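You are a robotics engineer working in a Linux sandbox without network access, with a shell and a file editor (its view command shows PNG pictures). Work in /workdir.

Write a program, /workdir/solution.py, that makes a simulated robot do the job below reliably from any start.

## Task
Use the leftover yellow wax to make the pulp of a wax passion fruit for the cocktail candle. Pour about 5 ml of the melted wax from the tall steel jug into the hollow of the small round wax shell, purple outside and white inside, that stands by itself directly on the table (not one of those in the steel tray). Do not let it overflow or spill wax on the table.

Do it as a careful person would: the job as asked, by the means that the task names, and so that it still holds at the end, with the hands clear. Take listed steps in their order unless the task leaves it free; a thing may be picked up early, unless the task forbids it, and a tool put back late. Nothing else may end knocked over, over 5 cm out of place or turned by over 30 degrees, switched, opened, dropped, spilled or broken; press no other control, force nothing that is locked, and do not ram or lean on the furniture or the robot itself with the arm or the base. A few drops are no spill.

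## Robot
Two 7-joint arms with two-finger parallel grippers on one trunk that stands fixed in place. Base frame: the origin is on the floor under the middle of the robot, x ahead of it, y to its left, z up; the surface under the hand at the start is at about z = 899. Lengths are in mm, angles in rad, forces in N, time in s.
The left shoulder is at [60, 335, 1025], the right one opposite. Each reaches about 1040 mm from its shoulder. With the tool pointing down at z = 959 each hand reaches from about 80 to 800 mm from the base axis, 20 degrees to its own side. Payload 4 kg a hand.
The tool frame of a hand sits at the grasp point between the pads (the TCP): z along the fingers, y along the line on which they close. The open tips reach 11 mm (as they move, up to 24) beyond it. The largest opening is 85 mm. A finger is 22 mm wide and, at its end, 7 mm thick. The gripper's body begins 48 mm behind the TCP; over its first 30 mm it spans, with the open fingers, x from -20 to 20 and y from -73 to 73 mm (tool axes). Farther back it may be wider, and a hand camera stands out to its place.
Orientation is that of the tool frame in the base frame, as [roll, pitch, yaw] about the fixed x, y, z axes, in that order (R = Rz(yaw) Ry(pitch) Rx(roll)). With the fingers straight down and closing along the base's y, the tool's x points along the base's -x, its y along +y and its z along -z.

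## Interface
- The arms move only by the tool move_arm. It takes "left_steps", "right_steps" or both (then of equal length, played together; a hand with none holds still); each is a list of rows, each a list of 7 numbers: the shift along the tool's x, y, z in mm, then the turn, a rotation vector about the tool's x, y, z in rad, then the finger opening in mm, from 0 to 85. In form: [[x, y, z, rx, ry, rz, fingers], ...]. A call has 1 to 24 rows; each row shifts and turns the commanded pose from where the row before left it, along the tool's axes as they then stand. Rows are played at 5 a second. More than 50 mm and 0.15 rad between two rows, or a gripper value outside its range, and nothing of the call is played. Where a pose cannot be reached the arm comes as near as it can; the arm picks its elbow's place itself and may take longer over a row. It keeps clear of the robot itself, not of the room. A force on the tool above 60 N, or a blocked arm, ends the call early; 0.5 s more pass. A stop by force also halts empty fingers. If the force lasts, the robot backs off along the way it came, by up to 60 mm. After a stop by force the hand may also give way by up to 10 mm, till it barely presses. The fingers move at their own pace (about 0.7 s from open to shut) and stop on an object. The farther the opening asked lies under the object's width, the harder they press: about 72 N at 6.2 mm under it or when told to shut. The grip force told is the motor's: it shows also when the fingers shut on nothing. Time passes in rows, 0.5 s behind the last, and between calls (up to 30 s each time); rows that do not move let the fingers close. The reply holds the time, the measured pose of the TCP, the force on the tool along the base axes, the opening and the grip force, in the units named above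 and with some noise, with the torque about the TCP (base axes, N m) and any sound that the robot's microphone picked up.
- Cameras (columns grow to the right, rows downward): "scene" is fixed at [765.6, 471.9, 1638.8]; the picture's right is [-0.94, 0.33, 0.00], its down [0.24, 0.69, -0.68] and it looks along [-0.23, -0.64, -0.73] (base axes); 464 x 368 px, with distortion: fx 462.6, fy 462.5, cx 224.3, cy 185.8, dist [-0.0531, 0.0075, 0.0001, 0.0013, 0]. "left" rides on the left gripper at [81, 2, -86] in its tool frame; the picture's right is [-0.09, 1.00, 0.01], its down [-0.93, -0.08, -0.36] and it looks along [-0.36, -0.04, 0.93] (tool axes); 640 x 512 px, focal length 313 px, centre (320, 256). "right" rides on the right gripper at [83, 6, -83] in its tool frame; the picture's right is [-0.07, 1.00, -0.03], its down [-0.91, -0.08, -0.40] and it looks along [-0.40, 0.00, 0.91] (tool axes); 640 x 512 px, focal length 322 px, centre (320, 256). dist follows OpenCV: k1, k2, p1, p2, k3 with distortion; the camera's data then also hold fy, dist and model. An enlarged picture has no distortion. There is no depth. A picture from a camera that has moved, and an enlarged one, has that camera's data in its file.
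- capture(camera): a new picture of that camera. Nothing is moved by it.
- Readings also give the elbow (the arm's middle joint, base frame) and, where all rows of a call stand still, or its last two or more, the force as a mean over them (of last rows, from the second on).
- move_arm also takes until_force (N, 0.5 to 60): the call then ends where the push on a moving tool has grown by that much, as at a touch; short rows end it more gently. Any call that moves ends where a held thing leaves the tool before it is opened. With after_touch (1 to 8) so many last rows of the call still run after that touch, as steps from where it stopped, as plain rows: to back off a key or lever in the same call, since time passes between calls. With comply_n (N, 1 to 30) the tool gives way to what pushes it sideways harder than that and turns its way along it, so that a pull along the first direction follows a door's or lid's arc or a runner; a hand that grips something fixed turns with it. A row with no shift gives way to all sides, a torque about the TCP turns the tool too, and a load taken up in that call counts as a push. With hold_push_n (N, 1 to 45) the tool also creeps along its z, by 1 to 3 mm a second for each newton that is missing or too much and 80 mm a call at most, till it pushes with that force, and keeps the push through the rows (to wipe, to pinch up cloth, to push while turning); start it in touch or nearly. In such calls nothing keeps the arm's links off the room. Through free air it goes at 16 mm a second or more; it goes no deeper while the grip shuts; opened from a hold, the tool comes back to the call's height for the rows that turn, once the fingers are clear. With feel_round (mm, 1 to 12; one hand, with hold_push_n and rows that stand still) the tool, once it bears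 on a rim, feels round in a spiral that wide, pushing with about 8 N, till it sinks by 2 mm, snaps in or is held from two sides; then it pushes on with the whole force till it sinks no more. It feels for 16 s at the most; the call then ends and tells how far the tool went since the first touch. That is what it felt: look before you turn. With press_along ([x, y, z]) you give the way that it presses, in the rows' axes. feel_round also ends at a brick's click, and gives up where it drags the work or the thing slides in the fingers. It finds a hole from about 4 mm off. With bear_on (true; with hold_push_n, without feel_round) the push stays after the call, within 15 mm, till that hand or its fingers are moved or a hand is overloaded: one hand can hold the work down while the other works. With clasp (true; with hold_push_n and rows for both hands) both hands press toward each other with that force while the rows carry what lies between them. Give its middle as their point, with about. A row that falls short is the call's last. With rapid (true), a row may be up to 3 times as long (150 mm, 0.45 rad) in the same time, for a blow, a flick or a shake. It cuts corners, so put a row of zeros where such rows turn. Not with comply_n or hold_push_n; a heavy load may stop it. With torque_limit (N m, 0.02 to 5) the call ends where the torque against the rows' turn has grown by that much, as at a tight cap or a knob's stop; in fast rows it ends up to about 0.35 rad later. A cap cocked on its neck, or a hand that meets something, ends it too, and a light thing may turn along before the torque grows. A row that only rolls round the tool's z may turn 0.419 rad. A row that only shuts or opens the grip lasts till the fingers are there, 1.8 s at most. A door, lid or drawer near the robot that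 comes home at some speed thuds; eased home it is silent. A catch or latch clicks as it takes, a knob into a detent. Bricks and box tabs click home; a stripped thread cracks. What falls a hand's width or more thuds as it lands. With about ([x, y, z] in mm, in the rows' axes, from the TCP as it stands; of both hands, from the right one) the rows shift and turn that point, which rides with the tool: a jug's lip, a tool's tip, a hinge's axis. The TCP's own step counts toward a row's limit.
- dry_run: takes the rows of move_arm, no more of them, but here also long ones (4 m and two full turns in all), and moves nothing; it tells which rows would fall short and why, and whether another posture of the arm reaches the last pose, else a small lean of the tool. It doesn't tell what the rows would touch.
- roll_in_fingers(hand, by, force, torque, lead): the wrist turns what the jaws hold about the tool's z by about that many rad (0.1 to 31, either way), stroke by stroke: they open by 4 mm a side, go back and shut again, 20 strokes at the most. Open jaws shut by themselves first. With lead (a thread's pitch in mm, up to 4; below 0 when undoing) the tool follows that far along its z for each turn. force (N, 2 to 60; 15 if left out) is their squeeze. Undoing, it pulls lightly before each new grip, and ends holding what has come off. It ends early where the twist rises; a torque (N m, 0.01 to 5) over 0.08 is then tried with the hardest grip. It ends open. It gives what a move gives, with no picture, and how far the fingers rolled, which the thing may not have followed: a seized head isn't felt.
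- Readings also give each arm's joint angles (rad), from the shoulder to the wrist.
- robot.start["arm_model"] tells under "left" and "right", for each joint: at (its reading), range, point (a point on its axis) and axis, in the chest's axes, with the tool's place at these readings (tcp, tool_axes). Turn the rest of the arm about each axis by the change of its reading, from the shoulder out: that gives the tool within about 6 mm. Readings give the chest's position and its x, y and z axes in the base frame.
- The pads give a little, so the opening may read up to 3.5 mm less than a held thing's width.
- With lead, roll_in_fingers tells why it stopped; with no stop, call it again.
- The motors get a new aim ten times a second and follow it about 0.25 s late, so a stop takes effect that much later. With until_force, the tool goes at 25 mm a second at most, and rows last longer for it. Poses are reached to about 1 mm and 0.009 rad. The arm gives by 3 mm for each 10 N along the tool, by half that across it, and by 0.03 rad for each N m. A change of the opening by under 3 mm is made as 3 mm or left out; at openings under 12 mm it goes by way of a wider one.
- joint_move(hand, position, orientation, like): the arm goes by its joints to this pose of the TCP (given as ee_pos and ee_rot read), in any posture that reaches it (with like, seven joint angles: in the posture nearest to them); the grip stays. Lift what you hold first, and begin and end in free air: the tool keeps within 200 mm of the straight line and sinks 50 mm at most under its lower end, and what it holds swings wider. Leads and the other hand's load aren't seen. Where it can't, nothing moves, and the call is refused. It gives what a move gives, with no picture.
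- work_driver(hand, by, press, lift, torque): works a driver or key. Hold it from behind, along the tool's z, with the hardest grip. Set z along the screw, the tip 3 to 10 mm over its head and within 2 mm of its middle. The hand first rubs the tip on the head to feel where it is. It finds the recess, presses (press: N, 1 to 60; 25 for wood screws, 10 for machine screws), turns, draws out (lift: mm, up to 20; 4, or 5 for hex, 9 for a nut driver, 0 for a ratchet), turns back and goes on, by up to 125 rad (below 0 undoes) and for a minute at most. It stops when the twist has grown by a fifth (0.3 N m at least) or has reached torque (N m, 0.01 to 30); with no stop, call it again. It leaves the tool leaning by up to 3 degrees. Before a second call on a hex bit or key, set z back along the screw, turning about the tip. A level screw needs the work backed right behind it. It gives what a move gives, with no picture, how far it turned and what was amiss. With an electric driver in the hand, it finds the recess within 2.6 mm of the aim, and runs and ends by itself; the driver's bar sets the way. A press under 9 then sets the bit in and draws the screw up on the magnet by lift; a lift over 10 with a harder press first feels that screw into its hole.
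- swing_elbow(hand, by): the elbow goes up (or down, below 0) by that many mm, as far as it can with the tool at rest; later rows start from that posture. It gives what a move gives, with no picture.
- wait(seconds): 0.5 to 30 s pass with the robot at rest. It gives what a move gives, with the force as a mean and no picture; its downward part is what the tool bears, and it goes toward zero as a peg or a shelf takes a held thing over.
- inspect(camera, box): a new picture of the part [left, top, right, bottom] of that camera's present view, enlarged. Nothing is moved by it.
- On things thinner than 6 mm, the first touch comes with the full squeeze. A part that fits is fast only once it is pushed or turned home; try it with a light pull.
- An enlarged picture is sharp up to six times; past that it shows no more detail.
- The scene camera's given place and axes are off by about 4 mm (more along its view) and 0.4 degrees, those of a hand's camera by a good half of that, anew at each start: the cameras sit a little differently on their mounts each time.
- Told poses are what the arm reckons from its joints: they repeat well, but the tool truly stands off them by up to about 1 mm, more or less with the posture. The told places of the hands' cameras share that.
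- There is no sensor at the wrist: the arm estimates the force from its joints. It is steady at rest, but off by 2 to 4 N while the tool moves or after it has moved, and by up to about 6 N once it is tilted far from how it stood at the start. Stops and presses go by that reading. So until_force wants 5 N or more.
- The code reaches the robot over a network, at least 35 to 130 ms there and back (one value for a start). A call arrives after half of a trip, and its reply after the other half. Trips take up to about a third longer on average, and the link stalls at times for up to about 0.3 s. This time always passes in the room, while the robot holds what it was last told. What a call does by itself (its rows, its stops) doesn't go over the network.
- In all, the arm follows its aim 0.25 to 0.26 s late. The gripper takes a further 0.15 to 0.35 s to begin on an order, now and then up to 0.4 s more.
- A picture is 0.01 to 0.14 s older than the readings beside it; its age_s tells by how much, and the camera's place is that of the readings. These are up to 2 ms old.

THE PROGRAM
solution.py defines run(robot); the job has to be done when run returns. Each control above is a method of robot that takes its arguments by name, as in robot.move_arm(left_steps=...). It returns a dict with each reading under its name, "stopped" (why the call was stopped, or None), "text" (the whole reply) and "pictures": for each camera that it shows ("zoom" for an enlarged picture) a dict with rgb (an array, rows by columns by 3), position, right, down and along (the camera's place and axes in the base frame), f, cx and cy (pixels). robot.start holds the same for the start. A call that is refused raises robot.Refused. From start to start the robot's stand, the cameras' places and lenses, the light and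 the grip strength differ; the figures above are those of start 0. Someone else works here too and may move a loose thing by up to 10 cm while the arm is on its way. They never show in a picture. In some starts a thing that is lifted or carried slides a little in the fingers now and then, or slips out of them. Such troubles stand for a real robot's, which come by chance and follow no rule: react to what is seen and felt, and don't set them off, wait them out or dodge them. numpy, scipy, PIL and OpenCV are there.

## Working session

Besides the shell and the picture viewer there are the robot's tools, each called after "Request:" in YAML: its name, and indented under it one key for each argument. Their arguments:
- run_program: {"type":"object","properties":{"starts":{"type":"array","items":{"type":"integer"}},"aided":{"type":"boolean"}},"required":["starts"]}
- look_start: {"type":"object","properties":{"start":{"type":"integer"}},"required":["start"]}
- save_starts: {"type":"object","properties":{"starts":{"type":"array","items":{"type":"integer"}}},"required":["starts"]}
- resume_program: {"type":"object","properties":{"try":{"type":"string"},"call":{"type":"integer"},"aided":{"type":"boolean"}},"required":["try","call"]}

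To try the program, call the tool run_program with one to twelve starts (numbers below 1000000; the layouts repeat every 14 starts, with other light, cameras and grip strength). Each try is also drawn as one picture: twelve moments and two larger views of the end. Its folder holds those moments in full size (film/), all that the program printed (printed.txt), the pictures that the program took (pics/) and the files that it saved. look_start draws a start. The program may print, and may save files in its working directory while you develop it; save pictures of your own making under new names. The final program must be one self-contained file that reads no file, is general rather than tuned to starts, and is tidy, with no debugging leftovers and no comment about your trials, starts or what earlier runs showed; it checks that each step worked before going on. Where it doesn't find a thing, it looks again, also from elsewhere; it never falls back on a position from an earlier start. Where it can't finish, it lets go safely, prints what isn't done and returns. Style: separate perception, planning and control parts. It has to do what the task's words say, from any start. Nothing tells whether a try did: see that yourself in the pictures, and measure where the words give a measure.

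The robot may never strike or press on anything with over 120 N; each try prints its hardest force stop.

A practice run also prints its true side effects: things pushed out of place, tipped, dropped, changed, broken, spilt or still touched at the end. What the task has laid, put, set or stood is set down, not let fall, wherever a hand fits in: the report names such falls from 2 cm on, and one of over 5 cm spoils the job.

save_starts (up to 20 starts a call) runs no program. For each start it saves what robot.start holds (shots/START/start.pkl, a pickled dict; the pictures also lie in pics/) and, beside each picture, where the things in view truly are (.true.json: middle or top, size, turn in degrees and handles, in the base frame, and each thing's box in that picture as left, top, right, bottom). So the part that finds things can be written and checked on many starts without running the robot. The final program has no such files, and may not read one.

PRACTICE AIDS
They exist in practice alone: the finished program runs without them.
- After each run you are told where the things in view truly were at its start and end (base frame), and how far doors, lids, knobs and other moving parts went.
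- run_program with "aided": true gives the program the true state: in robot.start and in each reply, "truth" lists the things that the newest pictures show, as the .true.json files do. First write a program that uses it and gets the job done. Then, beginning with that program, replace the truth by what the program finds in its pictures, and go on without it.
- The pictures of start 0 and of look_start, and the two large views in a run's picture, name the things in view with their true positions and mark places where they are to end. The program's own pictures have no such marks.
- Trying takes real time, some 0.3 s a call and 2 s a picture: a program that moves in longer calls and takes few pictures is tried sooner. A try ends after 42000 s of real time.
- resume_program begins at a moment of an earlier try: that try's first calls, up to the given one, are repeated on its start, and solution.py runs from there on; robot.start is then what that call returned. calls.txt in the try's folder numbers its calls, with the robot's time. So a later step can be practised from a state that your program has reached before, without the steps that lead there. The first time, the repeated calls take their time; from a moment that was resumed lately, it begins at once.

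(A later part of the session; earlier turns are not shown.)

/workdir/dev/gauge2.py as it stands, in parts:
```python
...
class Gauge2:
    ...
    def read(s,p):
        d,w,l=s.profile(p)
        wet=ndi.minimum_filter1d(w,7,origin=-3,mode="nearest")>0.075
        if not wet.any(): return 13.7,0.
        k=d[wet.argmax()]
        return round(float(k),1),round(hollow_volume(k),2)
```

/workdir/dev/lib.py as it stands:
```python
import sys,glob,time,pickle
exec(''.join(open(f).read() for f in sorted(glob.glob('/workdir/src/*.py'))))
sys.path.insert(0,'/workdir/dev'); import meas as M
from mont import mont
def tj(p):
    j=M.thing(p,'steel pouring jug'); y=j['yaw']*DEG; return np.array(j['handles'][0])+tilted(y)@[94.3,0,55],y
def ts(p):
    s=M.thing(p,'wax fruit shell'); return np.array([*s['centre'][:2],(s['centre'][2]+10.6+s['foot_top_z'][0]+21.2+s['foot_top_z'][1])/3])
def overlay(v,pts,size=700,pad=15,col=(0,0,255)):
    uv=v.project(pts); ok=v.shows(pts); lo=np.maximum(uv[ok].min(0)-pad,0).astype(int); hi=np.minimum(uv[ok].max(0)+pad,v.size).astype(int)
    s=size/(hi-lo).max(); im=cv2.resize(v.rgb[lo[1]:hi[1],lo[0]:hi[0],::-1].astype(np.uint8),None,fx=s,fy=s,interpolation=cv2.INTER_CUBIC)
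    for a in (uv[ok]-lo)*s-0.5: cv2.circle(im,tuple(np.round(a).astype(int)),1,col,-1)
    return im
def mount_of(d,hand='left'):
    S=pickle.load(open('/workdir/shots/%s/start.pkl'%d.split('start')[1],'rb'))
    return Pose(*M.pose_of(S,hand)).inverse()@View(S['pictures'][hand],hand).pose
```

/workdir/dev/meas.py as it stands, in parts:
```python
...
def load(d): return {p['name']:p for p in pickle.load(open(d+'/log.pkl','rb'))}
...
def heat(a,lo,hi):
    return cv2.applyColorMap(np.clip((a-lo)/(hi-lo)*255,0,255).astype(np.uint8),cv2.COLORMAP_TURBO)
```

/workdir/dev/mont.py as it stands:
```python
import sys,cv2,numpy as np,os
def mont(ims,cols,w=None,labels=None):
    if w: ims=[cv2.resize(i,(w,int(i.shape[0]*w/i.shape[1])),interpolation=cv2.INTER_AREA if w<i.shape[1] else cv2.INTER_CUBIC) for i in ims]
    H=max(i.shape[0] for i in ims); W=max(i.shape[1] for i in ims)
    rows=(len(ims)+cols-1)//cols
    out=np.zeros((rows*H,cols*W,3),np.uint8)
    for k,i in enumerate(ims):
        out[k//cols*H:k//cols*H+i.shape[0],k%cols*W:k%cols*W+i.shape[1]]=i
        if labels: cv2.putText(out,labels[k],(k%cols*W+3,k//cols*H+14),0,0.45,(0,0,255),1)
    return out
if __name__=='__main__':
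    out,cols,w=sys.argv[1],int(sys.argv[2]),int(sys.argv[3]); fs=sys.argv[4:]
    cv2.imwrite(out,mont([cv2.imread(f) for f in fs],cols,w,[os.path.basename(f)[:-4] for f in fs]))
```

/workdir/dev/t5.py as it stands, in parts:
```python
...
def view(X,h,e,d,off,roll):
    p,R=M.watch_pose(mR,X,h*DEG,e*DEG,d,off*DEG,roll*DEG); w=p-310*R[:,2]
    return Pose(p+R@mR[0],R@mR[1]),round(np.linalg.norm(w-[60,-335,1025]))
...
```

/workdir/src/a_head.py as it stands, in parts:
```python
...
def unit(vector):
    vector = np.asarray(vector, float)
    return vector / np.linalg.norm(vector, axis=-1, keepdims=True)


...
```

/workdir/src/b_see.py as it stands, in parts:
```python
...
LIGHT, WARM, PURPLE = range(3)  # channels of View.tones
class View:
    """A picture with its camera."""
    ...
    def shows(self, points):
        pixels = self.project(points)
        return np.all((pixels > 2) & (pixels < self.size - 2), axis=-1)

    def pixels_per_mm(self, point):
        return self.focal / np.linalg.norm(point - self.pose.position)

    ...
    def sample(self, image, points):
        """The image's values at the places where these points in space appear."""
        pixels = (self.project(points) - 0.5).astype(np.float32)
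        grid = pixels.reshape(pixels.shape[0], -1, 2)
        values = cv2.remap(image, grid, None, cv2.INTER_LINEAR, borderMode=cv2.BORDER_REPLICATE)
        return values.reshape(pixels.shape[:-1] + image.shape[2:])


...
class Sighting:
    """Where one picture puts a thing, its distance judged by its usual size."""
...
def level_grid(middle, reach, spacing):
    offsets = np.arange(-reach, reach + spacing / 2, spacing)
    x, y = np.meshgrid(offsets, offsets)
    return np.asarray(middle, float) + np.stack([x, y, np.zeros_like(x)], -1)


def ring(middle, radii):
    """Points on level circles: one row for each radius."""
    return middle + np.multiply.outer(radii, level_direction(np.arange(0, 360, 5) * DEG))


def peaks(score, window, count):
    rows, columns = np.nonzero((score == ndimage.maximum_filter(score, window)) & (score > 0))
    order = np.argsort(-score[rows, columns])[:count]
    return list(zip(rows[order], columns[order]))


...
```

```bash
cd /workdir; cat >> src/b_see.py <<'E'


def find_shell(view, middle, reach):
    """The shell within reach of the middle: a white ring with a purple edge, on bare wood."""
    spacing = max(0.25, reach / 250)
    grid = level_grid(middle, reach + 1.4 * SHELL_RADIUS, spacing)
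    tones = view.tones(max(0.7, 0.4 * view.pixels_per_mm(middle)))
    whiteness = tones[..., LIGHT] - 0.7 * np.abs(tones[..., WARM])
    radii = np.linalg.norm(level_grid(np.zeros(3), spacing * round(28 / spacing), spacing), axis=-1)
    hollow, rim, table = (np.float32((radii > a) & (radii < b)) for a, b in ((10, 14), (14.6, 19), (22, 26)))
    kernel = rim / rim.sum() - 0.7 * hollow / hollow.sum() - 0.3 * table / table.sum()
    score = cv2.filter2D(view.sample(whiteness, grid), -1, kernel)
    score *= view.shows(grid) & (np.linalg.norm(grid - middle, axis=-1) < reach)
    out=[]
    for peak in peaks(score, int(SHELL_RADIUS / spacing), 12):
        place = grid[peak]
        hollow, rim, table = view.sample(whiteness, ring(place, np.array([11.0, 17.0, 26.0])))
        ringed = np.mean((rim > hollow + 0.05) & (rim > table + 0.05))
        colours = view.sample(tones, ring(place, np.arange(16.0, 36.0)))
        purple = np.percentile(colours[3:10, :, PURPLE].max(0), 70) - np.median(colours[:2, :, PURPLE])
        wood = np.mean(colours[-1, :, WARM] > np.median(colours[:2, :, WARM]) + 0.25)
        s=Sighting(view, place, ringed); s.dbg=np.round([score[peak],ringed,purple,wood],2); out.append(s)
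    return out
E
cat > dev/t6.py <<'E'
exec(open('/workdir/dev/lib.py').read())
good={};bad=[]
for d in sorted(glob.glob('runs/007*')+glob.glob('runs/010*')):
    L=M.load(d); C=ts(L['jtop'])
    for k in ['wide','jtop','jobl','stop_z','sobl_z','rempty','rempty_z','end']:
        if k not in L: continue
        v=View(L[k],L[k]['cam']); t=time.time()
        f=find_shell(v,C,15 if k[-1] in 'zd' else 300); t=time.time()-t
        for i,s in enumerate(f):
            if np.linalg.norm(s.place-C)<10: good.setdefault(k,[]).append(np.r_[i,s.dbg,(s.place-C)[:2],t])
            else: bad.append((*s.dbg,d[-7:],k,*(s.place-C)[:2].round()))
np.set_printoptions(suppress=True,precision=2,linewidth=150)
for k,g in good.items():
    g=np.array(g); print(k,len(g),g.min(0),g.mean(0),g[:,5:7].std(0))
print(np.array(good['jtop'])[:,:5])
for b in sorted(bad,key=lambda b:-b[1])[:8]: print(*b)
print()
for b in sorted([b for b in bad if b[1]>.5],key=lambda b:-b[2])[:5]: print(*b)
E
python3 dev/t6.py | tr -s ' '
```

```text
stop_z 5 [ 0. 0.47 0.78 0.13 0.69 -2.65 -2.9 0.03] [ 0. 0.62 0.96 0.15 0.79 -1.6 -0.85 0.03] [0.9 1.98]
rempty 14 [ 0. 0.44 1. 0.15 0.83 -4.2 -6.6 0.05] [ 0.64 0.53 1. 0.22 0.87 -0.51 -1.11 0.05] [1.84 2.82]
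rempty_z 14 [ 0. 0.48 1. 0.23 0.83 -4.15 -6.65 0.03] [ 0. 0.52 1. 0.26 0.87 -0.02 -1.42 0.03] [1.84 2.74]
jtop 10 [ 0. 0.36 0.65 0.06 0.65 -3. -3. 0.05] [ 0.8 0.58 0.95 0.1 0.78 -0.6 -0.24 0.06] [1.61 1.32]
sobl_z 1 [ 0. 0.22 0.33 0.17 0.44 -0.65 -2.65 0.03] [ 0. 0.22 0.33 0.17 0.44 -0.65 -2.65 0.03] [0. 0.]
end 9 [ 0. 0.47 0.65 0.22 0.51 -1.9 -5.65 0.03] [ 0. 0.67 0.91 0.28 0.82 1.1 -2.26 0.03] [2.06 2.35]
[[0. 0.62 1. 0.1 0.74]
 [1. 0.62 1. 0.11 0.81]
 [0. 0.7 1. 0.09 0.83]
 [0. 0.59 1. 0.09 0.85]
 [7. 0.36 0.65 0.06 0.65]
 [0. 0.64 1. 0.1 0.72]
 [0. 0.56 1. 0.11 1. ]
 [0. 0.64 1. 0.13 0.78]
 [0. 0.54 1. 0.09 0.76]
 [0. 0.53 0.86 0.09 0.71]]
0.32 0.67 0.04 0.35 _start4 rempty 146.0 -99.0
0.39 0.65 0.06 0.19 _start4 wide 80.0 -91.0
0.42 0.64 0.13 0.1 start21 wide 94.0 -87.0
0.51 0.58 0.04 0.4 _start4 rempty 140.0 -131.0
0.33 0.58 0.08 0.53 start29 wide 163.0 -124.0
0.31 0.56 0.01 0.62 _start2 jobl 130.0 -71.0
0.3 0.56 0.04 0.29 _start4 rempty 103.0 -190.0
0.45 0.56 0.06 0.44 start20 jtop 153.0 147.0

0.41 0.51 1.29 0.01 start23 jtop 160.0 227.0
0.42 0.53 0.34 0.61 start21 wide 116.0 -225.0
0.43 0.51 0.29 0.31 start27 wide 153.0 153.0
0.42 0.53 0.21 0.4 _start4 wide 151.0 137.0
0.33 0.54 0.15 0.39 _start2 wide 128.0 196.0
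```

```bash
cd /workdir; cat > dev/t7.py <<'E'
exec(open('/workdir/dev/lib.py').read())
ims=[]
for s in [19,22,23,26,27,29]:
    L=M.load('runs/010_start%d'%s); C=ts(L['jtop']); ps=sorted(k for k in L if k[0]=='p' and k[1].isdigit())
    C=find_shell(View(L['rempty_z'],'r'),C,15)[0].place
    for k in ['rempty_z','ref',ps[len(ps)*2//3],ps[-1],'end']:
        v=View(L[k],'r'); a=unit((C-v.pose.position)*[1,1,0]); r=np.cross(a,UP)
        X,Y=np.meshgrid(np.arange(-20,20,.25),np.arange(20,-20,-.25)); g=C+X[...,None]*r+Y[...,None]*a
        T=v.tones(1.5); p=v.sample(T,g); w=np.median(v.sample(T,ring(C,np.array([16,17,18.]))),(0,1))
        ims.append(np.hstack([M.heat(p[...,1]-w[1],-.1,.7),M.heat(p[...,0]-w[0],-2,0.3)]))
cv2.imwrite('view/a.png',mont(ims,5))
E
python3 dev/t7.py
```

```text
(no output)
```

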